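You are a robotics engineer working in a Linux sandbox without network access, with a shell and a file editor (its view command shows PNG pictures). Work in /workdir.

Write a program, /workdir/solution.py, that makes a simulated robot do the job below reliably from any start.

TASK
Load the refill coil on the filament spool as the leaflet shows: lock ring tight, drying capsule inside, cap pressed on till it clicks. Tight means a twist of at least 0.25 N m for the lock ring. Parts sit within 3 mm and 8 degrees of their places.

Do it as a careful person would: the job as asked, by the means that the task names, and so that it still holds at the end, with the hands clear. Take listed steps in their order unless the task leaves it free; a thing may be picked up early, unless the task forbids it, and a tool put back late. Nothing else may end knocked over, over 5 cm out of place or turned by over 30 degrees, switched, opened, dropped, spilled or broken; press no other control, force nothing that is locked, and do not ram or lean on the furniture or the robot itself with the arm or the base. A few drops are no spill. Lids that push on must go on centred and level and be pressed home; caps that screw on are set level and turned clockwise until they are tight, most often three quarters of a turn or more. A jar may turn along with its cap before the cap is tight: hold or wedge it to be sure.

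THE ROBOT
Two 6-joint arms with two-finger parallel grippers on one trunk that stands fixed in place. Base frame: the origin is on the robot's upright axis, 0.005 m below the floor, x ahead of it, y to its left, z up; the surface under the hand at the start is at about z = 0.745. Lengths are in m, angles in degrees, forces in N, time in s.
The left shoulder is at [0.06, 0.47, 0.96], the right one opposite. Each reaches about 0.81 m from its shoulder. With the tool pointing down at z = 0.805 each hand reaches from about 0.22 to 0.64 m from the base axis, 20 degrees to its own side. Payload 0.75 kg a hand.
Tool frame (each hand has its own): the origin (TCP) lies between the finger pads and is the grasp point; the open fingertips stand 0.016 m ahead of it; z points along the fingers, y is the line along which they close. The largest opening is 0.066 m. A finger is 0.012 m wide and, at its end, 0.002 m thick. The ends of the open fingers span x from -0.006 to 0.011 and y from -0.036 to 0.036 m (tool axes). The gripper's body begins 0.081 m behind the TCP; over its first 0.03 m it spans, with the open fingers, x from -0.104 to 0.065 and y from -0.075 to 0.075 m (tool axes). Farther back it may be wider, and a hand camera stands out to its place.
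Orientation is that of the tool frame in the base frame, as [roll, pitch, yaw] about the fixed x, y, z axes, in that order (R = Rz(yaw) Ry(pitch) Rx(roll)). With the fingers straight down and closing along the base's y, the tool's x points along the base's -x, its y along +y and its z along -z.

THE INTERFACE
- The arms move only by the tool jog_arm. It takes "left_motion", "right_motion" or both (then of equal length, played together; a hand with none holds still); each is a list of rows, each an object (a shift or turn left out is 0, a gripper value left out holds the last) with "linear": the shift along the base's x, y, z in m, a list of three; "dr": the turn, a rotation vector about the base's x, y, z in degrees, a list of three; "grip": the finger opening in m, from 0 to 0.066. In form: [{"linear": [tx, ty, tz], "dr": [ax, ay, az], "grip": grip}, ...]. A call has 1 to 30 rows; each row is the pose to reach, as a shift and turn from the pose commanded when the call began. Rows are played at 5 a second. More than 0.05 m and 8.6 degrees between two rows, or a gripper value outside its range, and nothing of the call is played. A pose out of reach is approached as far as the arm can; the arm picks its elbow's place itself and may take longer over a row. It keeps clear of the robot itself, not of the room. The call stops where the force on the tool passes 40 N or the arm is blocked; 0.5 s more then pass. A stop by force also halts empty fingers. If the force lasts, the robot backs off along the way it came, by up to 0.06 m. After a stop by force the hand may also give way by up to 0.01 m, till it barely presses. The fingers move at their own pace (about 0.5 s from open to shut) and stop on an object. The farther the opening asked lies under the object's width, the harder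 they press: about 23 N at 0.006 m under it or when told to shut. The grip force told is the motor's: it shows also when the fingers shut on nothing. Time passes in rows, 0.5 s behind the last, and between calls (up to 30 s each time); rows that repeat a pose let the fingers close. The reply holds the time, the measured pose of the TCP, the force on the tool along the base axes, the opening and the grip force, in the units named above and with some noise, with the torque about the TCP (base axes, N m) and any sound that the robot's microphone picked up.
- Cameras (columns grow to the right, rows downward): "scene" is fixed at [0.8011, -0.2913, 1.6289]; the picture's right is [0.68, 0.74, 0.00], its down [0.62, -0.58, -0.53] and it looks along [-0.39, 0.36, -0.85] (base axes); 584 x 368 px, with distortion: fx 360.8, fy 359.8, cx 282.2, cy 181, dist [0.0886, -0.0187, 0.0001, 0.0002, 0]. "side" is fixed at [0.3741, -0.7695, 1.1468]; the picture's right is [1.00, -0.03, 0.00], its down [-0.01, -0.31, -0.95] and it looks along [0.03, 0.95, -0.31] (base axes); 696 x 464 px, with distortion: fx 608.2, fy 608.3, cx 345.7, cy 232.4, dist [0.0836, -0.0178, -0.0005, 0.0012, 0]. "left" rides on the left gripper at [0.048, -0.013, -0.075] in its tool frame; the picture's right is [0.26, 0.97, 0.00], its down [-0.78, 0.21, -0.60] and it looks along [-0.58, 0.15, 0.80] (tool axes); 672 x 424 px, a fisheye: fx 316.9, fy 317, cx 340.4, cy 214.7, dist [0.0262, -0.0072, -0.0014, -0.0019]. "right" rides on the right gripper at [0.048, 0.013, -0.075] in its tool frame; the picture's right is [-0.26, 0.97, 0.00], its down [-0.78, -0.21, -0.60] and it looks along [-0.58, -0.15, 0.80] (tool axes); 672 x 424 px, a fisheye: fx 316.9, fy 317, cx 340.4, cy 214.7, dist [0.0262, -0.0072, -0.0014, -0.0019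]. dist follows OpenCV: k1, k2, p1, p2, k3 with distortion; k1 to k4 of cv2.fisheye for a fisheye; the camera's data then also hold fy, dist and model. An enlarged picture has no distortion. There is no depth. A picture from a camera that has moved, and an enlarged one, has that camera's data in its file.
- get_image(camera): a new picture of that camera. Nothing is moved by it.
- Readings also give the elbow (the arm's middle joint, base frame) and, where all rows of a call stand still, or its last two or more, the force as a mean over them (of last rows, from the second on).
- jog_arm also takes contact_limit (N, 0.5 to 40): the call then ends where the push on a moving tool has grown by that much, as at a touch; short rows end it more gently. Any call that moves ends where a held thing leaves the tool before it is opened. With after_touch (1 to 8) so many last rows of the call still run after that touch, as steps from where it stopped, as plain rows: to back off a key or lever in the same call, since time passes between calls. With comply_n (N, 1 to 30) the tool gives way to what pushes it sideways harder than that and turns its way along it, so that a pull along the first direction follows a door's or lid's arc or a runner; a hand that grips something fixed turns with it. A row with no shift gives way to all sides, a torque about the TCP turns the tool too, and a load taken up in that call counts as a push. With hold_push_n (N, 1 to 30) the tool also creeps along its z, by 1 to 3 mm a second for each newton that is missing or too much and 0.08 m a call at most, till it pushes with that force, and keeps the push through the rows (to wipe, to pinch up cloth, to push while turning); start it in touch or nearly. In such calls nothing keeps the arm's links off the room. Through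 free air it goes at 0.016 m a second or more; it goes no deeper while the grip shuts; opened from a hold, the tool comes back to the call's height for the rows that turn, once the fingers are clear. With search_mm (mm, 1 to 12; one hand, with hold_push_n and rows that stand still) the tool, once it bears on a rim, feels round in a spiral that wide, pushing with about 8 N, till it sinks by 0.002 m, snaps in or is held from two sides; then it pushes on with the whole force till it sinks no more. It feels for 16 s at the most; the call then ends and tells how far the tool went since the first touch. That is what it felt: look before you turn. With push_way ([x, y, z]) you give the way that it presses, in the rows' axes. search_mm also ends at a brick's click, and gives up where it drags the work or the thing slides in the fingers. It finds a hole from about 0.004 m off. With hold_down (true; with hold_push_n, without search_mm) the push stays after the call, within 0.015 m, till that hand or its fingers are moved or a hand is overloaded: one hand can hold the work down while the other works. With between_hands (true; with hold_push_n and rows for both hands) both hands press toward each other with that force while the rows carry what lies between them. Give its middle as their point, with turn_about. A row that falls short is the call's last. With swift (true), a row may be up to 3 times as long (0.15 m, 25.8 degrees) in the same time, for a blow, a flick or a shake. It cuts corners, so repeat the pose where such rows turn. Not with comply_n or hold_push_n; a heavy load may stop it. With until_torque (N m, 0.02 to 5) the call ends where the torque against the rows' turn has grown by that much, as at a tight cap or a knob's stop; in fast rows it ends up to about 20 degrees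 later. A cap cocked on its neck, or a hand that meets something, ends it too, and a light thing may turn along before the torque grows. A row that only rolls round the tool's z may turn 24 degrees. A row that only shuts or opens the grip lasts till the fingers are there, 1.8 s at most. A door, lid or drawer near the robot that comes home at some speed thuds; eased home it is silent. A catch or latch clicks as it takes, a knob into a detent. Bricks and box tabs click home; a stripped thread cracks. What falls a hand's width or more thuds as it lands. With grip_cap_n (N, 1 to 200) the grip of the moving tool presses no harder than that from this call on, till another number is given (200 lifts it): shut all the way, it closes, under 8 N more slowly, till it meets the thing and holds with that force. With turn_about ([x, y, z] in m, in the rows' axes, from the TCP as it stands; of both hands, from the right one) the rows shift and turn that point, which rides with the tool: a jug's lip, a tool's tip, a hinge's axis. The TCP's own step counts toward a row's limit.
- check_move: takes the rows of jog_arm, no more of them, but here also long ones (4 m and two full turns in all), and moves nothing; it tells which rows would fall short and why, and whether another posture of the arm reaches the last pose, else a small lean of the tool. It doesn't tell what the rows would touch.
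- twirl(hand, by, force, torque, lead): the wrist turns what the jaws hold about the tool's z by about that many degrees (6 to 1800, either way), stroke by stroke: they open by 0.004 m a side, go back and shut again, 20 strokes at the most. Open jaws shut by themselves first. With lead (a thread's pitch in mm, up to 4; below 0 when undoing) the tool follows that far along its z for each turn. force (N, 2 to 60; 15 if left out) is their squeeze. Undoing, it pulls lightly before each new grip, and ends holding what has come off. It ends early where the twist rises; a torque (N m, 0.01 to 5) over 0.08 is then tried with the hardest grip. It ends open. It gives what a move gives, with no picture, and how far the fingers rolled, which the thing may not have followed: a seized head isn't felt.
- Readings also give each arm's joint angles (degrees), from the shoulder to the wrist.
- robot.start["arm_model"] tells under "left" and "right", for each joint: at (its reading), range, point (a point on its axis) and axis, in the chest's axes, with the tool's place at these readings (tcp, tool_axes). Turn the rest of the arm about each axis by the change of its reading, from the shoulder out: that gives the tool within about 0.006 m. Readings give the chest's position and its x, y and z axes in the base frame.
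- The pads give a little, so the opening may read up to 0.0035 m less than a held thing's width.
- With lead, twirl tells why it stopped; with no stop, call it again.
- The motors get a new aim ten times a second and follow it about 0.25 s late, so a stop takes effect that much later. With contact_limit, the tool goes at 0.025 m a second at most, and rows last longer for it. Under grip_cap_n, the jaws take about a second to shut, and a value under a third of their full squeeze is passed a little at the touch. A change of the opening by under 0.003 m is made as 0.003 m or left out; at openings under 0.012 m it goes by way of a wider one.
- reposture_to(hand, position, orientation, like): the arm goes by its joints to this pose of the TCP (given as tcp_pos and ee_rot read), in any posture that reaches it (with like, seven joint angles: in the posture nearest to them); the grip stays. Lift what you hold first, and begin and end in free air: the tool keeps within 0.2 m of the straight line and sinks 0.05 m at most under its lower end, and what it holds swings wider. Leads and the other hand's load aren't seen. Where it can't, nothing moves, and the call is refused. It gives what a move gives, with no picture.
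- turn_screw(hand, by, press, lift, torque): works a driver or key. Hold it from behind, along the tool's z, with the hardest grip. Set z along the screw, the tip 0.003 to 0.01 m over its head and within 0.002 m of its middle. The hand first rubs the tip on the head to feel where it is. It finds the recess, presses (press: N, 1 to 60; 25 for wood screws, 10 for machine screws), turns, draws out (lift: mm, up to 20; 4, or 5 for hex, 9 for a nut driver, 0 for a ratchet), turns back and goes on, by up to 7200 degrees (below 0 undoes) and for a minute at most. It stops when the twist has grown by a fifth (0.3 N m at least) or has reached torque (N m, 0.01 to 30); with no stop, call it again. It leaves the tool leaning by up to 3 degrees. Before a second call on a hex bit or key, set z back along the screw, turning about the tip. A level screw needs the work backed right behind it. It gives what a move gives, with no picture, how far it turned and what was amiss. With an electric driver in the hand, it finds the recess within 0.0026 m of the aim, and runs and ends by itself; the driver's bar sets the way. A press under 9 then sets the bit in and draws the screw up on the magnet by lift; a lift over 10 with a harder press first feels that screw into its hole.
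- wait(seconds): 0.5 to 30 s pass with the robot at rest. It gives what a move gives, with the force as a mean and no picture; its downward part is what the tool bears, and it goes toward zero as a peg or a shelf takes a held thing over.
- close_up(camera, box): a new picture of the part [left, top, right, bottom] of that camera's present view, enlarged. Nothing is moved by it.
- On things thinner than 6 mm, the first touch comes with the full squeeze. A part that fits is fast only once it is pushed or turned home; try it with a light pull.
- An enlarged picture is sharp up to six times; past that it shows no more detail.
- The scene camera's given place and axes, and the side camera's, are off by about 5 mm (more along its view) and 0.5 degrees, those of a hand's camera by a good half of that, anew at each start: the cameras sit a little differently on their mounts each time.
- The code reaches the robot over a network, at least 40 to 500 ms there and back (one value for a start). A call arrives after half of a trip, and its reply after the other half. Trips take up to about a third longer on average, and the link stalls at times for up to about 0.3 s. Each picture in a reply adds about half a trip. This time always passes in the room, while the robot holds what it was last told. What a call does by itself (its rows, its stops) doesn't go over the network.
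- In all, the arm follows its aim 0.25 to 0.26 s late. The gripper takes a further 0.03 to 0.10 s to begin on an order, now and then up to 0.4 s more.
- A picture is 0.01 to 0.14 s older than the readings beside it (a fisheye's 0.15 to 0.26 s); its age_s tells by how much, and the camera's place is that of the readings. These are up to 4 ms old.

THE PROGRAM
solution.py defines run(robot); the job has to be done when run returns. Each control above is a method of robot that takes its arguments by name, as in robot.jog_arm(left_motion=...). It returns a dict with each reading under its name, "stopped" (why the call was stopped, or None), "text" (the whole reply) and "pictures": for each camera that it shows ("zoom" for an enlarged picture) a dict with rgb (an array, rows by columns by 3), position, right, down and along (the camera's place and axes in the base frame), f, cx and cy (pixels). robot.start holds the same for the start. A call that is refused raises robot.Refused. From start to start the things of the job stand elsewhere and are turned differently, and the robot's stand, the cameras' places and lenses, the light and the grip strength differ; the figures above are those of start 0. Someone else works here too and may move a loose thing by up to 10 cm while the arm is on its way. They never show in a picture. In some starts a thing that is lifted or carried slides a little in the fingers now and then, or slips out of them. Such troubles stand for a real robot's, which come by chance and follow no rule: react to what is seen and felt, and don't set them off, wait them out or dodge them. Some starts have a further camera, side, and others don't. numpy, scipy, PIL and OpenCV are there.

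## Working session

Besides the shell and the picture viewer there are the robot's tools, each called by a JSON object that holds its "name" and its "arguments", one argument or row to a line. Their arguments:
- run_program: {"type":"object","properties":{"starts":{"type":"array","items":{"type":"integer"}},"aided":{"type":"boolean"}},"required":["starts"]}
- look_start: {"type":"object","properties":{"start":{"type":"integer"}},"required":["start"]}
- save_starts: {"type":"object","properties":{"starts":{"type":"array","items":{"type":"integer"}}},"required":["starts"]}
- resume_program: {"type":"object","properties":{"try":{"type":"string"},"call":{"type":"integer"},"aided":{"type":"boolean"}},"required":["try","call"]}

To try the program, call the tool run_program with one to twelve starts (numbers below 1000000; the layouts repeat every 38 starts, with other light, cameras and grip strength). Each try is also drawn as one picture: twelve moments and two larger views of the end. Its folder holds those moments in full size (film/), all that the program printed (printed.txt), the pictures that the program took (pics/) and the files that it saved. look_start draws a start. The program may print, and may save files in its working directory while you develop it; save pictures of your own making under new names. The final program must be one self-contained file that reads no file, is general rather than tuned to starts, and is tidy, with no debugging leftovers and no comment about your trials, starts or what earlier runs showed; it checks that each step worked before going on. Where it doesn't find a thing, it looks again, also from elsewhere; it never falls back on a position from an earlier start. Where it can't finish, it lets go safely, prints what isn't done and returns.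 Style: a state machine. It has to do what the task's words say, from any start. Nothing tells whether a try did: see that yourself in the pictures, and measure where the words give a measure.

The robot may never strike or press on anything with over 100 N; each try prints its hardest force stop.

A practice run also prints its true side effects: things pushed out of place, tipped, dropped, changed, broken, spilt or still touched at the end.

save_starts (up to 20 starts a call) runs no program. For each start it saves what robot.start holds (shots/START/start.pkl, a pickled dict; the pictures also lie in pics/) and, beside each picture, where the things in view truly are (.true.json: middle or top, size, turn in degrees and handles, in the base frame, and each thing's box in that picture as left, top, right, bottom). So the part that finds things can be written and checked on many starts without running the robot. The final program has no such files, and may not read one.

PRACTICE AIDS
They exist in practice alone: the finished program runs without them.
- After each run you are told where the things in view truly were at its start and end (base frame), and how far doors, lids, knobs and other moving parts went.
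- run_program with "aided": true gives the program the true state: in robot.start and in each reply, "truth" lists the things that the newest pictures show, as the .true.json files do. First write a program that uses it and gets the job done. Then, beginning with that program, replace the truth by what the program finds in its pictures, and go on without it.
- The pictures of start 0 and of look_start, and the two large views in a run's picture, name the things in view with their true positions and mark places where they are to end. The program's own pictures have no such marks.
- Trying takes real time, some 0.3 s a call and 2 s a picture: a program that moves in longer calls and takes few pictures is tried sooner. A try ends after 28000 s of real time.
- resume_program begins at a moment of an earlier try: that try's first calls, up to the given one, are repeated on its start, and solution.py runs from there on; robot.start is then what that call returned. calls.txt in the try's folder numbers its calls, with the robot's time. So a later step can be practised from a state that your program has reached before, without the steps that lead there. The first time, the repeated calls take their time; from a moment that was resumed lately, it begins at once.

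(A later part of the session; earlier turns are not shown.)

```bash
cd /workdir && ls && cat build.sh && wc -l src/*.py && cat src/a_base.py src/b_vision.py
```

```text
build.sh
dev.py
fm.py
kin.py
lg.sh
lib.py
mont.py
pics
plot.py
runs
shots
solution.py
src
start0
t_cal.py
t_col.py
t_dim.py
t_fing.py
t_fing2.py
t_fing3.py
t_fit.py
t_kp.py
t_kp2.py
t_play.py
t_stem.py
tmp
#!/bin/bash
# ./build.sh dev|final
cd /workdir
if [ "$1" = final ]; then cat src/[a-y]_*.py | grep -v '# DEV$' > solution.py; else cat src/*.py > solution.py; fi
cat src/*.py > lib.py
  106 src/a_base.py
  388 src/b_vision.py
  225 src/d_arm.py
  152 src/e_plan.py
  111 src/f_bench.py
   41 src/z_dev.py
   88 src/zz_exp.py
 1111 total
"""Loads a refill coil on the filament spool: coil, flange, lock ring, drying capsule, cap.

All parts are bodies of revolution. They are found by colour and outline, and measured by fitting
their edges in the hand cameras. The arms are steered joint by joint, allowing for their play.
A state machine (class Job) runs the steps and checks each one before the next.
"""
from dataclasses import dataclass, field

import cv2
import numpy as np
from scipy import ndimage
from scipy.optimize import least_squares
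from scipy.spatial.transform import Rotation

MM = 1e-3
DEG = np.pi / 180
X, Y, UP = np.eye(3)


# ---------------------------------------------------------------------------------------------
# Geometry
# ---------------------------------------------------------------------------------------------

def norm(v):
    return np.linalg.norm(v, axis=-1)


def unit(v):
    return v / (norm(v)[..., None] + 1e-12)


def ramp(x, low, high):
    """0 at low, 1 at high, clipped beyond them."""
    return np.clip((x - low) / (high - low), 0, 1)


def turn(vector):
    return Rotation.from_rotvec(vector).as_matrix()


def turn_vector(matrix):
    return Rotation.from_matrix(matrix).as_rotvec()


def angle_between(a, b):
    return np.arctan2(norm(np.cross(a, b)), a @ b)


def swing(a, b):
    """The shortest turn that takes direction a to direction b."""
    axis = np.cross(a, b)
    if norm(axis) < 1e-9:
        axis = np.cross(a, X if abs(a[0]) < 0.9 else Y)
    return turn(unit(axis) * angle_between(a, b))


def spin(axis, angle):
    """The turn, or the batch of turns, by angle about an axis."""
    return turn(np.multiply.outer(angle, axis))


class Pose:
    """A place p and axes R, or a batch of them.

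    For a part, p is the middle of its foot and z its own axis.
    """

    def __init__(self, p=(0, 0, 0), R=None):
        self.p = np.array(p, float)
        self.R = np.eye(3) if R is None else np.array(R, float)

    def __matmul__(self, other):
        return Pose((self.R @ other.p[..., None])[..., 0] + self.p, self.R @ other.R)

    def __getitem__(self, index):
        return Pose(self.p[index], self.R[index])

    @property
    def axis(self):
        return self.R[..., 2]

    def inverse(self):
        return Pose(-self.R.T @ self.p, self.R.T)

    def apply(self, points):
        place = self.p[:, None] if self.p.ndim > 1 else self.p
        return np.asarray(points, float) @ np.swapaxes(self.R, -1, -2) + place

    def local(self, points):
        return (np.asarray(points, float) - self.p) @ self.R

    def at(self, height):
        return self.p + height * self.axis

    def shifted(self, shift):
        return Pose(self.p + shift, self.R)

    def turned(self, R, about):
        return Pose(R @ (self.p - about) + about, R @ self.R)

    def toward(self, other, share):
        """The pose, or the batch of poses, that share of the way to the other one."""
        return Pose(self.p + np.multiply.outer(share, other.p - self.p),
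                    spin(turn_vector(other.R @ self.R.T), share) @ self.R)




# ---------------------------------------------------------------------------------------------
# Pictures
# ---------------------------------------------------------------------------------------------

NOTHING, DARK, PALE, GREEN, BLUE, ORANGE, YELLOW, CARD = range(8)


def sample(image, uv):
    """Bilinear look-up at pixel places uv, an array of shape (rows, columns, 2)."""
    return cv2.remap(image, uv.astype(np.float32), None, cv2.INTER_LINEAR,
                     borderMode=cv2.BORDER_REPLICATE)


def chroma(rgb):
    """Red over green, blue over green and brightness, all as logarithms."""
    logs = np.log(rgb + np.float32(8))
    return logs[..., 0] - logs[..., 1], logs[..., 2] - logs[..., 1], logs.mean(-1)


def leaning(rgb, colour):
    """A measure that is higher on a thing of this colour than on what lies round it."""
    red, blue, light = chroma(rgb)
    if colour == DARK:
        return -2 * np.hypot(red, blue) - 0.6 * light
    if colour == PALE:
        return -2 * np.hypot(red, blue) + 0.6 * light
    weights = {GREEN: (-1.3, -0.7), BLUE: (-0.5, 1), ORANGE: (1, -0.3), YELLOW: (-1.2, -1),
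               CARD: (1.3, 0.5)}[colour]
    return weights[0] * red + weights[1] * blue


class View:
    """A picture with the pose of its camera (x right, y down, z along the view)."""

    def __init__(self, picture):
        self.rgb = cv2.GaussianBlur(np.asarray(picture["rgb"], np.float32), (0, 0), 0.7)
        self.size = np.array(self.rgb.shape[1::-1])
        axes = np.column_stack([picture[k] for k in ("right", "down", "along")])
        self.pose = Pose(picture["position"], Rotation.from_matrix(axes).as_matrix())
        self.focal = np.array([picture["f"], picture.get("fy", picture["f"])], float)
        self.middle = np.array([picture["cx"], picture["cy"]], float) - 0.5
        self.model = picture.get("model")
        self.dist = picture.get("dist")
        self.clear = np.ones(self.rgb.shape[:2], np.uint8)

    def project(self, points):
        seen = self.pose.local(points)
        if self.model == "fisheye":
            off = norm(seen[..., :2]) + 1e-12
            angle = np.minimum(np.arctan2(off, seen[..., 2]), 1.5)
            bent = angle * np.polyval(np.r_[self.dist[::-1], 1], angle ** 2)
            flat = seen[..., :2] * (bent / off)[..., None]
        else:
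            flat = seen[..., :2] / np.maximum(seen[..., 2:], 1e-3)
            if self.model == "radial":
                k1, k2, p1, p2 = self.dist[:4]
                r2 = np.minimum((flat ** 2).sum(-1, keepdims=True), 2)
                skew = np.array([p2, p1])
                flat = flat * (1 + k1 * r2 + k2 * r2 ** 2 + 2 * flat @ skew[:, None]) + r2 * skew
        return flat * self.focal + self.middle

    def shows(self, uv, margin=3):
        """Which pixel places lie in the picture and are not covered by the robot's fingers."""
        inside = np.all((uv >= margin) & (uv <= self.size - 1 - margin), axis=-1)
        at = np.clip(uv, 0, self.size - 1).astype(int)
        return inside & (self.clear[at[..., 1], at[..., 0]] > 0)

    def box_round(self, points):
        """The part of the picture that holds these points, if it is worth enlarging."""
        uv = self.project(points)
        low = np.maximum(np.floor(uv.min(0)), 0)
        high = np.minimum(np.ceil(uv.max(0)), self.size)
        worth = np.all(high - low >= 16) and np.all(high - low <= self.size[1])
        return [int(v) for v in (*low, *high)] if worth else None

    def cover(self, corners):
        """Marks the picture of a convex body as covered."""
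        ways = np.linspace(0, 1, 9)[:, None, None, None]
        points = (corners[:, None] * ways + corners[None] * (1 - ways)).reshape(-1, 3)
        points = points[self.pose.local(points)[:, 2] > 5 * MM]
        if len(points) > 2:
            outline = cv2.convexHull(np.clip(self.project(points), -2e4, 2e4).astype(np.int32))
            cv2.fillConvexPoly(self.clear, outline, 0)


def take_picture(robot, camera, box=None):
    if box is None:
        return View(robot.get_image(camera=camera)["pictures"][camera])
    return View(robot.close_up(camera=camera, box=box)["pictures"]["zoom"])


# ---------------------------------------------------------------------------------------------
# Shapes and their edges
# ---------------------------------------------------------------------------------------------

@dataclass
class Edges:
    """Points on the visible edges of a shape, with the colours to either side."""
    points: np.ndarray
    along: np.ndarray
    inward: np.ndarray
    inner: np.ndarray
    outer: np.ndarray


class Turned:
    """A body of revolution.

    Each outline runs anticlockwise through corners (radius, height, colour of the next side),
    in millimetres.
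    """
    CELL = 0.2 * MM
    MARCH = np.cumsum(np.linspace(0.7, 3.5, 70)) * MM

    def __init__(self, *outlines):
        self.outlines = [np.array(o, float) for o in outlines]
        self.radius, self.height = np.vstack(self.outlines)[:, :2].max(0) * MM
        self.bottom = np.vstack(self.outlines)[:, 1].min() * MM
        self.pivot = UP * (self.bottom + self.height) / 2
        cells = (np.array([self.height, self.radius]) / self.CELL).astype(int) + 4
        self.section = np.zeros(cells, np.uint8)
        for outline in self.outlines:
            corners = np.round(outline[:, :2] * MM / self.CELL + (0, 1)).astype(np.int32)
            cv2.fillPoly(self.section, [corners], int(outline[0, 2]))
        solid = np.pad(self.section > 0, ((0, 0), (1, 0)), mode="edge")
        self.section[~ndimage.binary_erosion(solid, np.ones((3, 3)))[:, 1:]] = NOTHING

    def with_part(self, part, height):
        """This body with another one set on its axis at that height."""
        return Turned(*self.outlines, *[o + (0, height / MM, 0) for o in part.outlines])

    def hull(self, margin=0):
        """Points on the two rims of a cylinder round the body."""
        out = spin(UP, np.arange(12) * 30 * DEG)[..., 0] * (self.radius + margin)
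        return np.vstack([out + UP * (self.bottom - margin), out + UP * (self.height + margin)])

    def colour_at(self, points):
        row = np.round(points[..., 2] / self.CELL).astype(int) + 1
        column = np.round(norm(points[..., :2]) / self.CELL).astype(int)
        rows, columns = self.section.shape
        return self.section[np.clip(row, 0, rows - 1), np.minimum(column, columns - 1)]

    def first_hit(self, points, ways):
        """The colour that each ray meets first."""
        met = self.colour_at(points[:, None] + ways[:, None] * self.MARCH[:, None])
        return met[np.arange(len(met)), (met > 0).argmax(1)]

    def rim_edges(self, outline, eye, step):
        """Edges along the corners of one outline."""
        for i, (radius, height, colour) in enumerate(outline * (MM, MM, 1)):
            if radius == 0:
                continue
            before = unit(outline[i, :2] - outline[i - 1, :2])
            after = unit(outline[(i + 1) % len(outline), :2] - outline[i, :2])
            angles = np.linspace(0, 2 * np.pi, int(np.clip(6.3 * radius / step, 16, 140)), False)
            out = np.column_stack([np.cos(angles), np.sin(angles), 0 * angles])
            points = radius * out + height * UP
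            sight = unit(eye - points)
            facing = [((side[1] * out - side[0] * UP) * sight).sum(1) for side in (before, after)]
            second = facing[1] > facing[0]
            inward = np.where(second[:, None], after[0] * out + after[1] * UP,
                              -before[0] * out - before[1] * UP)
            keep = np.maximum(*facing) > 0
            inner = np.where(second, colour, outline[i - 1, 2])
            yield [a[keep] for a in (points, np.cross(UP, out), inward, inner)]

    def wall_edges(self, outline, eye, step):
        """Edges where the line of sight grazes the outer walls of one outline."""
        for (radius, low, colour), (next_radius, high, _) in zip(
                outline * (MM, MM, 1), np.roll(outline, -1, 0) * MM):
            if radius != next_radius or high - low < 5 * MM or radius >= norm(eye[:2]):
                continue
            heights = np.linspace(low + MM, high - MM, int(np.clip((high - low) / step, 3, 40)))
            for side in (-1, 1):
                angle = np.arctan2(eye[1], eye[0]) + side * np.arccos(radius / norm(eye[:2]))
                out = np.tile([np.cos(angle), np.sin(angle), 0], (len(heights), 1))
                yield [radius * out + heights[:, None] * UP, 0 * out + UP, -out,
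                       np.full(len(heights), colour)]

    def edges(self, eye, step):
        pieces = [piece for outline in self.outlines for kind in (self.rim_edges, self.wall_edges)
                  for piece in kind(outline, eye, step)]
        points, along, inward, inner = [np.concatenate(a) for a in zip(*pieces)]
        keep = self.first_hit(points, unit(eye - points)) == NOTHING
        points, along, inward, inner = [a[keep] for a in (points, along, inward, inner)]
        away = unit(points - eye)
        aside = unit(np.cross(away, along))
        aside *= -np.sign((aside * inward).sum(1))[:, None]
        outer = self.first_hit(points + 0.6 * MM * aside - MM * away, away)
        return Edges(points, along, -aside, inner.astype(int), outer)


def outline(colour, *corners):
    return [(radius, height, colour) for radius, height in corners]


def tube(colour, inner, outer, low, high):
    return outline(colour, (inner, low), (outer, low), (outer, high), (inner, high))


WHEEL = Turned(
    tube(DARK, 63.8, 75, 0, 4),
    outline(DARK, (15, 0), (40.7, 0), (40.7, 4), (34.2, 4), (34.2, 11.8), (31.2, 14.8), (15, 14.8)))
STEM = Turned(outline(PALE, (9.55, 14.8), (14.95, 14.8), (14.95, 76.6), (12.05, 76.6),
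                      (12.05, 82.7), (10.85, 84), (9.55, 84)))
SPOOL = WHEEL.with_part(STEM, 0)
COIL = Turned(tube(GREEN, 37.8, 70, 0, 40), tube(CARD, 34.9, 37.8, 0, 40))
FLANGE = Turned(
    tube(DARK, 63.9, 75, 8, 12),
    outline(DARK, (15.7, 0), (32, 0), (34, 2), (34, 8), (40.75, 8), (40.75, 12), (24.9, 12),
            (24.9, 24), (15.7, 24)))
RING = Turned(tube(BLUE, 15.4, 26.5, 0, 14))
CAPSULE = Turned(outline(ORANGE, (0, 0), (7.3, 0), (9, 1.7), (9, 48), (0, 48)),
                 outline(PALE, (0, 48), (9, 48), (9, 66.3), (7.3, 68), (0, 68)))
CAP = Turned(outline(YELLOW, (12.4, 0), (18, 0), (18, 24.6), (16, 26.7), (0, 26.7), (0, 23),
                     (12.4, 23)))


class Fingers:
    """A hand's two fingers at some opening, in its tool frame."""
    # Straight edges that the hand's camera sees, in mm: ends, points on it, way into the finger.
    LINES = (((8.9, 2.9, 16), (15.2, 16.1, -15), 20, (-1, -1, 0)),
             ((9.5, 0.1, 17.1), (-0.5, 0, 16.7), 8, (0, 1, -1)),
             ((-1.2, 0.1, 16), (-12.4, 3.2, -15), 20, (0, 1, 0)))
    # Cross-sections in mm: x from, x to, y from, y to, z.
    SECTIONS = ((-1.5, 10, 0, 2.5, 17), (-19, 19, 4, 24, -28), (-27, 28, 5, 28, -43),
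                (-27, 28, 6, 28, -60))
    pivot = UP * 16 * MM
    radius = 30 * MM

    def __init__(self, opening):
        self.opening = opening

    def placed(self, points, side):
        return (np.array(points) * MM + Y * self.opening / 2) * (1, side, 1)

    def edges(self, eye, step):
        pieces = []
        for side in (-1, 1):
            for start, end, count, inward in self.LINES:
                start, end = self.placed([start, end], side)
                points = start + np.linspace(0.15, 0.85, count)[:, None] * (end - start)
                pieces.append((points, 0 * points + unit(end - start),
                               0 * points + np.multiply(inward, (1, side, 1))))
        points, along, inward = [np.vstack(a) for a in zip(*pieces)]
        return Edges(points, along, inward, np.full(len(points), DARK),
                     np.full(len(points), NOTHING))

    def pieces(self, margin=0):
        """The corners of the convex pieces that make up the fingers, grown by margin (mm)."""
        rims = [[(x, y, z + margin) for x in (x0 - margin, x1 + margin)
                 for y in (y0 - margin, y1 + margin)] for x0, x1, y0, y1, z in self.SECTIONS]
        return [self.placed(front + back, side) for side in (-1, 1)
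                for front, back in zip(rims, rims[1:])]


# ---------------------------------------------------------------------------------------------
# Fitting a shape to the edges in pictures
# ---------------------------------------------------------------------------------------------

@dataclass
class Fit:
    pose: Pose
    support: float      # share of the expected edge points that were found
    count: int          # edge points found
    error: float        # of the position, in its worst direction
    lean_error: float

    def good(self, support=0.45, count=40):
        return self.support >= support and self.count >= count


class Probes:
    """Short lines across a shape's expected edges in one view, and the edges found on them."""

    def __init__(self, view, shape, pose, reach, blockers):
        pivot = pose.apply(shape.pivot)
        scale = view.focal[0] / norm(pivot - view.pose.p)
        edges = shape.edges(pose.local(view.pose.p), 5 / scale)
        points = pose.apply(edges.points)
        keep = view.shows(view.project(points))
        for body, place in blockers:
            sight = unit(view.pose.p - points) @ place.R
            keep &= body.first_hit(place.local(points), sight) == NOTHING
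        self.count = int(keep.sum())
        self.view = view  # DEV
        if not self.count:
            return
        self.points = points = points[keep]
        self.uv = uv = view.project(points)
        along = unit(view.project(points + 1e-4 * edges.along[keep] @ pose.R.T) - uv)
        inward = view.project(points + 1e-4 * edges.inward[keep] @ pose.R.T) - uv
        across = along[:, ::-1] * (1, -1)
        across *= -np.sign((across * inward).sum(1))[:, None]
        self.across = across
        moves = [0 * points + e for e in np.eye(3)] + [np.cross(e, points - pivot)
                                                       for e in np.eye(3)]
        self.slopes = np.column_stack(
            [((view.project(points + 1e-5 * move) - uv) * across).sum(1) / 1e-5 for move in moves])
        self.reach = int(np.clip(reach * scale, 3, 110))
        self.strength = self.measure(view, along, edges.inner[keep], edges.outer[keep])

    def measure(self, view, along, inner, outer):
        """How well each place on each probe looks like the edge that is sought, from 0 to 1."""
        steps = np.arange(-self.reach - 3, self.reach + 4)
        places = self.uv[:, None] + steps[:, None] * self.across[:, None]
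        strips = [sample(view.rgb, places + k * along[:, None]) for k in (-2, -1, 0, 1, 2)]
        rgb = sum(strips) / len(strips)
        light = rgb[:, 3:-3].mean(-1) + 30
        self.change = change = norm(rgb[:, 4:-2] - rgb[:, 2:-4])
        askew = norm(strips[3] - strips[1])[:, 3:-3]
        contrast = change / light
        strength = contrast ** 2 / (contrast ** 2 + 0.07 ** 2) * ramp(askew / (change + 1), 0.9, 0.4)
        for colour in np.unique(inner[inner != outer]):
            rows = (inner == colour) & (outer != colour)
            measure = leaning(rgb[rows], colour)
            strength[rows] *= 0.15 + 0.85 * ramp(measure[:, :-6] - measure[:, 6:], -0.03, 0.25)
        strength[inner == outer] *= 0.6
        peak = change >= ndimage.maximum_filter1d(change, 3, axis=1)
        peak[:, [0, -1]] = False
        return strength * peak * view.shows(places[:, 3:-3])

    def peaks(self, most=6):
        """The offsets in pixels and the strengths of the best edges on each probe."""
        best = np.argsort(-self.strength, axis=1)[:, :most]
        rows = np.arange(self.count)[:, None]
        at = np.clip(best, 1, 2 * self.reach - 1)
        left, here, right = (self.change[rows, at + k] for k in (-1, 0, 1))
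        between = np.clip((right - left) / np.maximum(4 * here - 2 * left - 2 * right, 1e-6), -1, 1)
        return best + between - self.reach, self.strength[rows, best]


def best_guess(slopes, offsets, strengths, slack, spread, rng):
    """The small move that lays the most probes on an edge, out of many drawn at random."""
    odds = strengths.ravel() ** 2 + 1e-9
    rows, columns = np.divmod(rng.choice(odds.size, (500, 5), p=odds / odds.sum()),
                              strengths.shape[1])
    drawn = slopes[rows] * spread
    noise = np.eye(5) * (0.5 * slack[rows][:, None]) ** 2
    noise[::2, 3:, 3:] *= 1e6
    pulls = np.linalg.solve(drawn @ drawn.transpose(0, 2, 1) + noise,
                            offsets[rows, columns][..., None])
    moves = np.vstack([np.zeros(6), (drawn * pulls).sum(1)])
    some = rng.permutation(len(slopes))[:250]
    miss = (offsets[some] - ((moves * spread) @ slopes[some].T)[..., None]) / slack[some, None]
    scores = (strengths[some] / (1 + miss ** 2) ** 2).max(-1).mean(-1)
    return moves[np.argmax(scores * np.exp(-0.008 * (moves ** 2).sum(1)))] * spread


def fit(shape, views, guess, spread, lean, blockers=()):
    """Fits a shape's pose to the views, from a guess that is good to about spread and lean."""
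    rng = np.random.default_rng(0)
    prior = np.r_[np.broadcast_to(spread, 3), [lean] * 3]
    first = 2.5 * np.max(spread) + 2 * lean * shape.radius
    pose = guess
    for share in (1, 0.6, 0.3, 0.12, 0, 0):
        probes = [Probes(view, shape, pose, first * share, blockers) for view in views]
        probes = [p for p in probes if p.count]
        if sum(p.count for p in probes) < 12:
            return Fit(guess, 0, 0, np.max(spread), lean)
        slopes = np.vstack([p.slopes for p in probes])
        offsets, strengths = [np.vstack(a) for a in zip(*[p.peaks() for p in probes])]
        slack = np.concatenate([np.full(p.count, 1.3 + 0.06 * p.reach) for p in probes])
        pivot = pose.apply(shape.pivot)
        drift = np.r_[pivot - guess.apply(shape.pivot), turn_vector(pose.R @ guess.R.T)]
        move = np.zeros(6)
        if share:
            spreads = prior * np.repeat([share ** 0.5, share ** 0.3], 3)
            move = best_guess(slopes, offsets, strengths, slack, spreads, rng)
        rows = np.arange(len(slopes))
        for _ in range(6):
            miss = (offsets - (slopes @ move)[:, None]) / slack[:, None]
            weights = strengths / (1 + miss ** 2) ** 2
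            best = weights.argmax(1)
            weight = weights[rows, best] / slack ** 2
            stiffness = (slopes.T * weight) @ slopes + np.diag(prior ** -2)
            move = np.linalg.solve(
                stiffness, (slopes.T * weight) @ offsets[rows, best] - drift / prior ** 2)
        pose = pose.turned(turn(move[3:]), pivot).shifted(move[:3])
    found = (np.abs(miss[rows, best]) < 1.3) & (strengths[rows, best] > 0.2)
    doubt = np.linalg.inv(stiffness)
    level = pose.R[:, :2]
    result = Fit(pose, found.mean(), int(found.sum()), np.linalg.eigvalsh(doubt[:3, :3])[-1] ** 0.5,
                 np.linalg.eigvalsh(level.T @ doubt[3:, 3:] @ level)[-1] ** 0.5)
    result.debug = (probes, found, offsets[rows, best], slopes @ move)  # DEV
    return result
```

```bash
cd /workdir && cat src/d_arm.py src/e_plan.py
```

```text
# ---------------------------------------------------------------------------------------------
# Arms
# ---------------------------------------------------------------------------------------------

WIDE_OPEN = 66 * MM


class Chain:
    """The links and joints of one arm."""
    UPPER_ARM, FOREARM, HAND = 0.30585, 0.3, 0.1997
    ELBOW_SET = 11.227 * DEG
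    LOWEST = np.array([-150, -90, 28, -150, 10, -155]) * DEG
    HIGHEST = np.array([150, 64, 168, 150, 118, 155]) * DEG

    def __init__(self, shoulder):
        self.shoulder = np.array(shoulder, float)

    def links(self, q):
        """The joints' axes, a point on each axis, and the tool's pose."""
        waist = spin(UP, q[0])
        forearm = waist @ spin(Y, q[1] + q[2])
        rolled = forearm @ spin(UP, q[3])
        R = rolled @ spin(Y, q[4]) @ spin(UP, q[5])
        elbow = self.shoulder + self.UPPER_ARM * waist @ spin(Y, q[1] + self.ELBOW_SET)[:, 2]
        wrist = elbow + self.FOREARM * forearm[:, 2]
        axes = np.array([UP, waist[:, 1], waist[:, 1], forearm[:, 2], rolled[:, 1], R[:, 2]])
        points = np.array([self.shoulder, self.shoulder, elbow, wrist, wrist, wrist])
        return axes, points, Pose(wrist + self.HAND * R[:, 2], R)

    def tool(self, q):
        return self.links(q)[2]

    def slopes(self, q, point):
        """How a point that rides with the tool shifts and turns as each joint turns."""
        axes, points, _ = self.links(q)
        return np.hstack([np.cross(axes, point - points), axes]).T

    def overhang(self, q):
        """How far out from the shoulder the wrist is."""
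        return (self.UPPER_ARM * np.sin(q[1] + self.ELBOW_SET)
                + self.FOREARM * np.sin(q[1] + q[2]))

    def joints(self, tool):
        """The joint angles for a tool pose, or for a batch of them."""
        wrist = tool.at(-self.HAND) - self.shoulder
        upper, fore = self.UPPER_ARM, self.FOREARM
        bend = np.arccos(np.clip((norm(wrist) ** 2 - upper ** 2 - fore ** 2) / (2 * upper * fore),
                                 -1, 1))
        waist = np.arctan2(wrist[..., 1], wrist[..., 0])
        shoulder = (np.arctan2(norm(wrist[..., :2]), wrist[..., 2])
                    - np.arctan2(fore * np.sin(bend), upper + fore * np.cos(bend)))
        W = spin(Y, -shoulder - bend) @ spin(UP, -waist) @ tool.R
        return np.stack([waist, shoulder - self.ELBOW_SET, bend + self.ELBOW_SET,
                         np.arctan2(W[..., 1, 2], W[..., 0, 2]),
                         np.arccos(np.clip(W[..., 2, 2], -1, 1)),
                         np.arctan2(W[..., 2, 1], -W[..., 2, 0])], axis=-1)

    def room(self, q):
        """How far the joint nearest to the end of its working range is from that end."""
        return np.minimum(q - self.LOWEST, self.HIGHEST - q).min(-1)


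def eased(rows):
    """Shares of a way for so many rows, with a gentle start and a gentler end."""
    time = np.arange(1, rows + 1) / rows
    return 1 - (1 - time ** 1.7) ** 2


class Arm:
    """One arm with its gripper and camera.

    Joint angles and tool poses are the true ones: the readings plus the offsets that were
    measured with the camera. Each joint trails its aim by a lag that depends on the way it last
    moved; the aims allow for it, and each free move measures it anew.
    """
    STIFFNESS = np.array([150, 290, 270, 100, 170, 10])     # N m for each radian
    LEAST_MOVE = np.array([0.02, 0.02, 0.05, 1, 0.8, 1]) * DEG
    LEARNING = np.array([0.15, 0.4, 0.3, 0.05, 0.08, 0.05])
    LEEWAY = np.array([0.15 * MM, 0.15 * MM, 0.8 * MM, 0.7 * DEG, 0.7 * DEG, 2 * DEG])

    def __init__(self, robot, side):
        self.robot, self.side = robot, side
        mirror = 1 if side == "right" else -1
        self.signs = np.array([mirror, 1, 1, mirror, 1, mirror])
        self.chain = Chain((0.06, -0.47 * mirror, 0.96))
        self.offsets = np.zeros(6)
        self.mount = Pose()
        self.extra_lag = np.zeros((3, 6))
        self.load, self.load_point = 0, np.zeros(3)     # upward force on a point of the tool
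        self.note(robot.start)
        self.aim = self.read.copy()
        self.aim_known = False
        self.grip = WIDE_OPEN
        self.camera = View(robot.start["pictures"][side])
        self.camera.pose = self.tool.inverse() @ self.camera.pose

    def note(self, reply):
        """Takes the readings from a reply."""
        def reading(name):
            return np.array(reply[f"{self.side}_{name}"], float)

        angles = np.delete(reading("joint angles"), 2) * self.signs * DEG
        place = self.chain.tool(angles).p
        slopes = self.chain.slopes(angles, place)[:3]
        self.read = angles + slopes.T @ np.linalg.solve(slopes @ slopes.T + 0.003 * np.eye(3),
                                                        reading("tcp_pos") - place)
        self.opening = float(reading("grip_width"))
        self.force = reading("mean force" if f"{self.side}_mean force" in reply else "force")
        self.torque = reading("ft_torque")
        self.text = reply["text"]

    @property
    def q(self):
        return self.read + self.offsets

    @property
    def tool(self):
        return self.chain.tool(self.q)

    def lag(self, q, ways):
        """By how much each joint stands off its aim after moving these ways."""
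        overhang = max(self.chain.overhang(q), 0.15)
        sag = np.array([0, 3 * overhang - 0.24, 0.47, 0, 0.08, 0.02])
        play = np.array([0.1, 1.6 * overhang, 0.28, 0.12, 0.1, 0.06])
        torques = self.load * self.chain.slopes(q, self.chain.tool(q).apply(self.load_point))[2]
        return ((sag - ways * play) * DEG + torques / self.STIFFNESS
                + self.extra_lag[ways, np.arange(6)])

    def send(self, aims, **options):
        """Plays one row for each aim. Returns whether all of them were played."""
        for first in range(0, len(aims), 30):
            start = self.chain.tool(self.aim)
            poses = [self.chain.tool(aim) for aim in aims[first:first + 30]]
            rows = [{"linear": (pose.p - start.p).tolist(),
                     "dr": (turn_vector(pose.R @ start.R.T) / DEG).tolist(),
                     "grip": float(self.grip)} for pose in poses]
            reply = self.robot.jog_arm(**{f"{self.side}_motion": rows}, **options)
            self.note(reply)
            self.aim = aims[first + len(rows) - 1]
            dev_reply(self, reply)  # DEV
            if reply["stopped"]:
                self.aim, self.aim_known = self.read.copy(), False
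                return False
        return True

    def follow(self, path, free=True, **options):
        """Moves through these joint angles, one row each; free tells that nothing is touched."""
        aims, start, last, ways = [], self.q, self.q, np.zeros(6, int)
        for q in path:
            moved = np.abs(q - last) > self.LEAST_MOVE
            ways = np.where(moved, np.sign(q - last), ways).astype(int)
            last = np.where(moved, q, last)
            aims.append(q - self.offsets - self.lag(q, ways))
        played = self.send(aims + 2 * aims[-1:], **options)
        if played and free:
            surprise = np.clip(self.q - path[-1], -0.5 * DEG, 0.5 * DEG)
            telling = np.abs(path[-1] - start) > 0.5 * DEG
            self.extra_lag[ways, np.arange(6)] += self.LEARNING * surprise * telling
            self.extra_lag[0] = self.extra_lag[1:].mean(0)
        return played

    def renew_aim(self):
        """Sets the motors' aim outright, so that it is known again. Needs free air."""
        self.aim = self.read - self.lag(self.q, 0)
        pose = self.chain.tool(self.aim)
        angles = Rotation.from_matrix(pose.R).as_euler("xyz", degrees=True)
        self.note(self.robot.reposture_to(hand=self.side, position=pose.p.tolist(),
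                                          orientation=angles.tolist()))
        self.aim_known = True

    def travel(self, goal):
        """Goes through free air to a tool pose, by the joints, never lower than either end."""
        if not self.aim_known:
            self.renew_aim()
        start = self.q
        way = self.chain.joints(goal) - start
        poses = [self.chain.tool(start + share * way) for share in np.linspace(0, 1, 11)]
        pace = max(max(norm(b.p - a.p) / 0.022, norm(turn_vector(b.R @ a.R.T)) / (4 * DEG))
                   for a, b in zip(poses, poses[1:]))
        rows = 3 + int(max(10 * pace, np.abs(way).max() / (5 * DEG)))
        path = start + np.outer(eased(rows), way)
        for q in path:
            place = self.chain.tool(q).p
            dip = max(0, min(poses[0].p[2], goal.p[2]) - place[2])
            q[1] -= dip / norm((place - self.chain.shoulder)[:2])
        return self.follow(path)

    def sparing(self, path, point):
        """The same move of a point on the tool, made with as few of the big joints as will do."""
        slopes = self.chain.slopes(path[-1], point) / self.LEEWAY[:, None]
        for resting in ([0, 1, 2], [0, 2], [1, 2], [0], [2]):
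            moving = np.setdiff1d(np.arange(6), resting)
            change = np.zeros_like(path)
            change[:, resting] = self.q[resting] - path[:, resting]
            change[:, moving] = -change @ slopes.T @ np.linalg.pinv(slopes[:, moving]).T
            if norm(change @ slopes.T).max() < 1:
                return path + change
        return path

    def glide(self, goal, speed=0.05, free=True, point=(0, 0, 0), **options):
        """Goes straight to a tool pose at about that speed, minding most this point of the tool."""
        start = self.tool
        turning = max(norm(turn_vector(goal.R @ start.R.T)),
                      np.abs(self.chain.joints(goal) - self.q).max())
        rows = 3 + int(max(5 * norm(goal.p - start.p) / speed, turning / (3.5 * DEG)))
        path = self.chain.joints(start.toward(goal, eased(rows)))
        return self.follow(self.sparing(path, goal.apply(point)), free, **options)

    def set_grip(self, opening, **options):
        self.grip = float(np.clip(opening, 0, WIDE_OPEN))
        self.send([self.aim] * 4, **options)

    def look(self, at=None):
        """A view from the hand's camera: the whole one, or a close one of these points."""
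        box = None if at is None else self.camera.box_round((self.tool @ self.mount).local(at))
        view = take_picture(self.robot, self.side, box)
        view.pose = self.tool @ self.mount @ self.chain.tool(self.read).inverse() @ view.pose
        self.hide_fingers(view)
        return view

    def hide_fingers(self, view):
        for piece in Fingers(self.opening).pieces(margin=1):
            view.cover(self.tool.apply(piece))


# ---------------------------------------------------------------------------------------------
# The parts, and how to take hold of them
# ---------------------------------------------------------------------------------------------

PINCH = np.array([4.5, 0, 11]) * MM     # the point of the tool that a part is gripped at
WALL_LEAN = 18 * DEG                    # keeps the finger in the coil's core off the stem
SPINS = np.arange(0, 360, 10) * DEG


@dataclass(eq=False)
class Part:
    """A part that goes on the spool. Heights on the spool are those of the part's foot."""
    name: str
    shape: Turned
    colour: int
    width: float            # between the fingers
    grip_height: float
    entry: float            # height at which it meets its close fit
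    seat: float
    grip_offset: float = 0  # from its axis, if it is gripped by its wall
    reversible: bool = False
    pose: Pose = None

    def grasp(self, tilt, side=1):
        """The tool's pose in the part's frame, its fingers leaning by tilt from the axis."""
        R = spin(X, -side * WALL_LEAN * bool(self.grip_offset)) @ spin(Y, np.pi - tilt)
        return Pose(side * self.grip_offset * Y + self.grip_height * UP - R @ PINCH, R)

    @property
    def opening(self):
        return min(self.width + (10 if self.grip_offset else 22) * MM, WIDE_OPEN)


def parts_in_order():
    return [
        Part("refill coil", COIL, GREEN, 38 * MM, 29 * MM, 15 * MM, 4 * MM, 51.5 * MM, True),
        Part("spool flange", FLANGE, DARK, 50 * MM, 21.5 * MM, 76.6 * MM, 36 * MM),
        Part("lock ring", RING, BLUE, 54 * MM, 9.5 * MM, 76.6 * MM, 60 * MM, reversible=True),
        Part("drying capsule", CAPSULE, ORANGE, 18 * MM, 58 * MM, 84 * MM, 38 * MM),
        Part("stem cap", CAP, YELLOW, 36 * MM, 15 * MM, 84 * MM, 77 * MM)]


def spun(pose, grasp, angles=SPINS):
    """The tool poses for a grasp of a part, all round the part's axis."""
    return pose @ Pose(np.zeros(np.shape(angles) + (3,)), spin(UP, angles)) @ grasp


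def grid(*spans):
    return np.stack(np.meshgrid(*spans, indexing="ij"), -1).reshape(-1, len(spans))


# Points on the gripper's rail, its camera, the block on its back and the wrist, in the tool frame.
GRIPPER_BODY = MM * np.vstack([
    grid((-28, 0, 28), range(-75, 76, 15), (-74, -111)),
    grid((55,), (-24, -12, 0, 12, 24), (-69,)),
    grid((65,), (-24, -12, 0, 12, 24), (-83,)),
    grid((-70, -125), (-25, 25), (-90, -150)),
    grid((-45, 40), (-40, 0, 40), (-150, -200))])


def hand_points(opening):
    shares = np.linspace(0, 1, 4)[:, None, None]
    fingers = [(piece[:4] * shares + piece[4:] * (1 - shares)).reshape(-1, 3)
               for piece in Fingers(opening).pieces()]
    return np.vstack([GRIPPER_BODY, *fingers])


@dataclass
class Obstacle:
    """A cylinder to keep clear of."""
    pose: Pose
    radius: float
    height: float

    def distance(self, points):
        local = self.pose.local(points)
        aside = norm(local[..., :2]) - self.radius
        beyond = np.abs(local[..., 2] - self.height / 2) - self.height / 2
        return np.hypot(np.maximum(aside, 0), np.maximum(beyond, 0))


@dataclass
class Transfer:
    """How an arm takes a part and where it sets it down."""
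    cost: float
    arm: Arm
    grasp: Pose
    pick: Pose      # of the tool
    place: Pose     # of the tool
    target: Pose    # of the part


class Planner:
    """Chooses the hand, the grasp and the places to look from."""

    def __init__(self, bench):
        self.bench = bench

    @staticmethod
    def strain(arm, tools):
        """The cost of each of these tool poses for the arm's joints."""
        q = arm.chain.joints(tools)
        room = arm.chain.room(q)
        cost = ramp(room, 15 * DEG, 0) ** 2 + 0.08 * (q[..., 3] ** 2 + q[..., 5] ** 2)
        return np.where(room > 0, cost, np.inf)

    def crowding(self, tools, opening, taken=None):
        """The cost of each of these tool poses for coming near to other things."""
        points = tools.apply(hand_points(opening))
        gap = points[..., :len(GRIPPER_BODY), 2].min(-1) - self.bench.level
        for obstacle in self.bench.obstacles(taken):
            gap = np.minimum(gap, obstacle.distance(points).min(-1))
        cost = ramp(gap, 25 * MM, 0) ** 2 + 3 * ramp(gap, 8 * MM, 0)
        return np.where(gap > 1 * MM, cost, np.inf)

    def best_spin(self, arm, part, pose, grasp):
        """The cheapest tool pose for coming down on the part, or with it, and its cost."""
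        tools = spun(pose, grasp)
        lift = UP * (self.bench.carry_level - pose.apply(part.shape.hull())[:, 2].min())
        cost = self.strain(arm, tools) + self.strain(arm, tools.shifted(lift))
        open_to = np.isfinite(cost)
        if open_to.any():
            cost[open_to] += self.crowding(tools[open_to], part.opening, part)
        return cost.min(), tools[cost.argmin()]

    def transfer(self, part, source, target):
        """The best way to take a part from one pose to another in one grasp, if there is any."""
        options = []
        for arm in self.bench.arms:
            for tilt in np.arange(20, 51, 5) * DEG:
                for side in (1, -1) if part.grip_offset else (1,):
                    grasp = part.grasp(tilt, side)
                    pick_cost, pick = self.best_spin(arm, part, source, grasp)
                    place_cost, place = self.best_spin(arm, part, target, grasp)
                    cost = pick_cost + place_cost + 2 * (tilt - 25 * DEG) ** 2
                    if np.isfinite(cost):
                        options.append(Transfer(cost, arm, grasp, pick, place, target))
        return min(options, key=lambda option: option.cost, default=None)

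    def viewpoint(self, arm, target, back, up, tilt, yaw=0):
        """A tool pose for looking at a place on the board, as near to the given one as may be."""
        away = target - arm.chain.shoulder
        tilts, yaws, backs = grid(np.arange(0, 51, 5) * DEG, np.arange(-70, 71, 10) * DEG,
                                  back + np.arange(0, 0.31, 0.02)).T
        heading = spin(UP, np.arctan2(away[1], away[0]) + yaws)
        tools = Pose(target + UP * up - backs[:, None] * heading[..., 0],
                     heading @ spin(Y, np.pi - tilts))
        cost = (self.strain(arm, tools) + 3 * (tilts - tilt) ** 2 + 3 * (yaws - yaw) ** 2
                + 8 * (backs - back))
        return tools[cost.argmin()] if np.isfinite(cost.min()) else None
```

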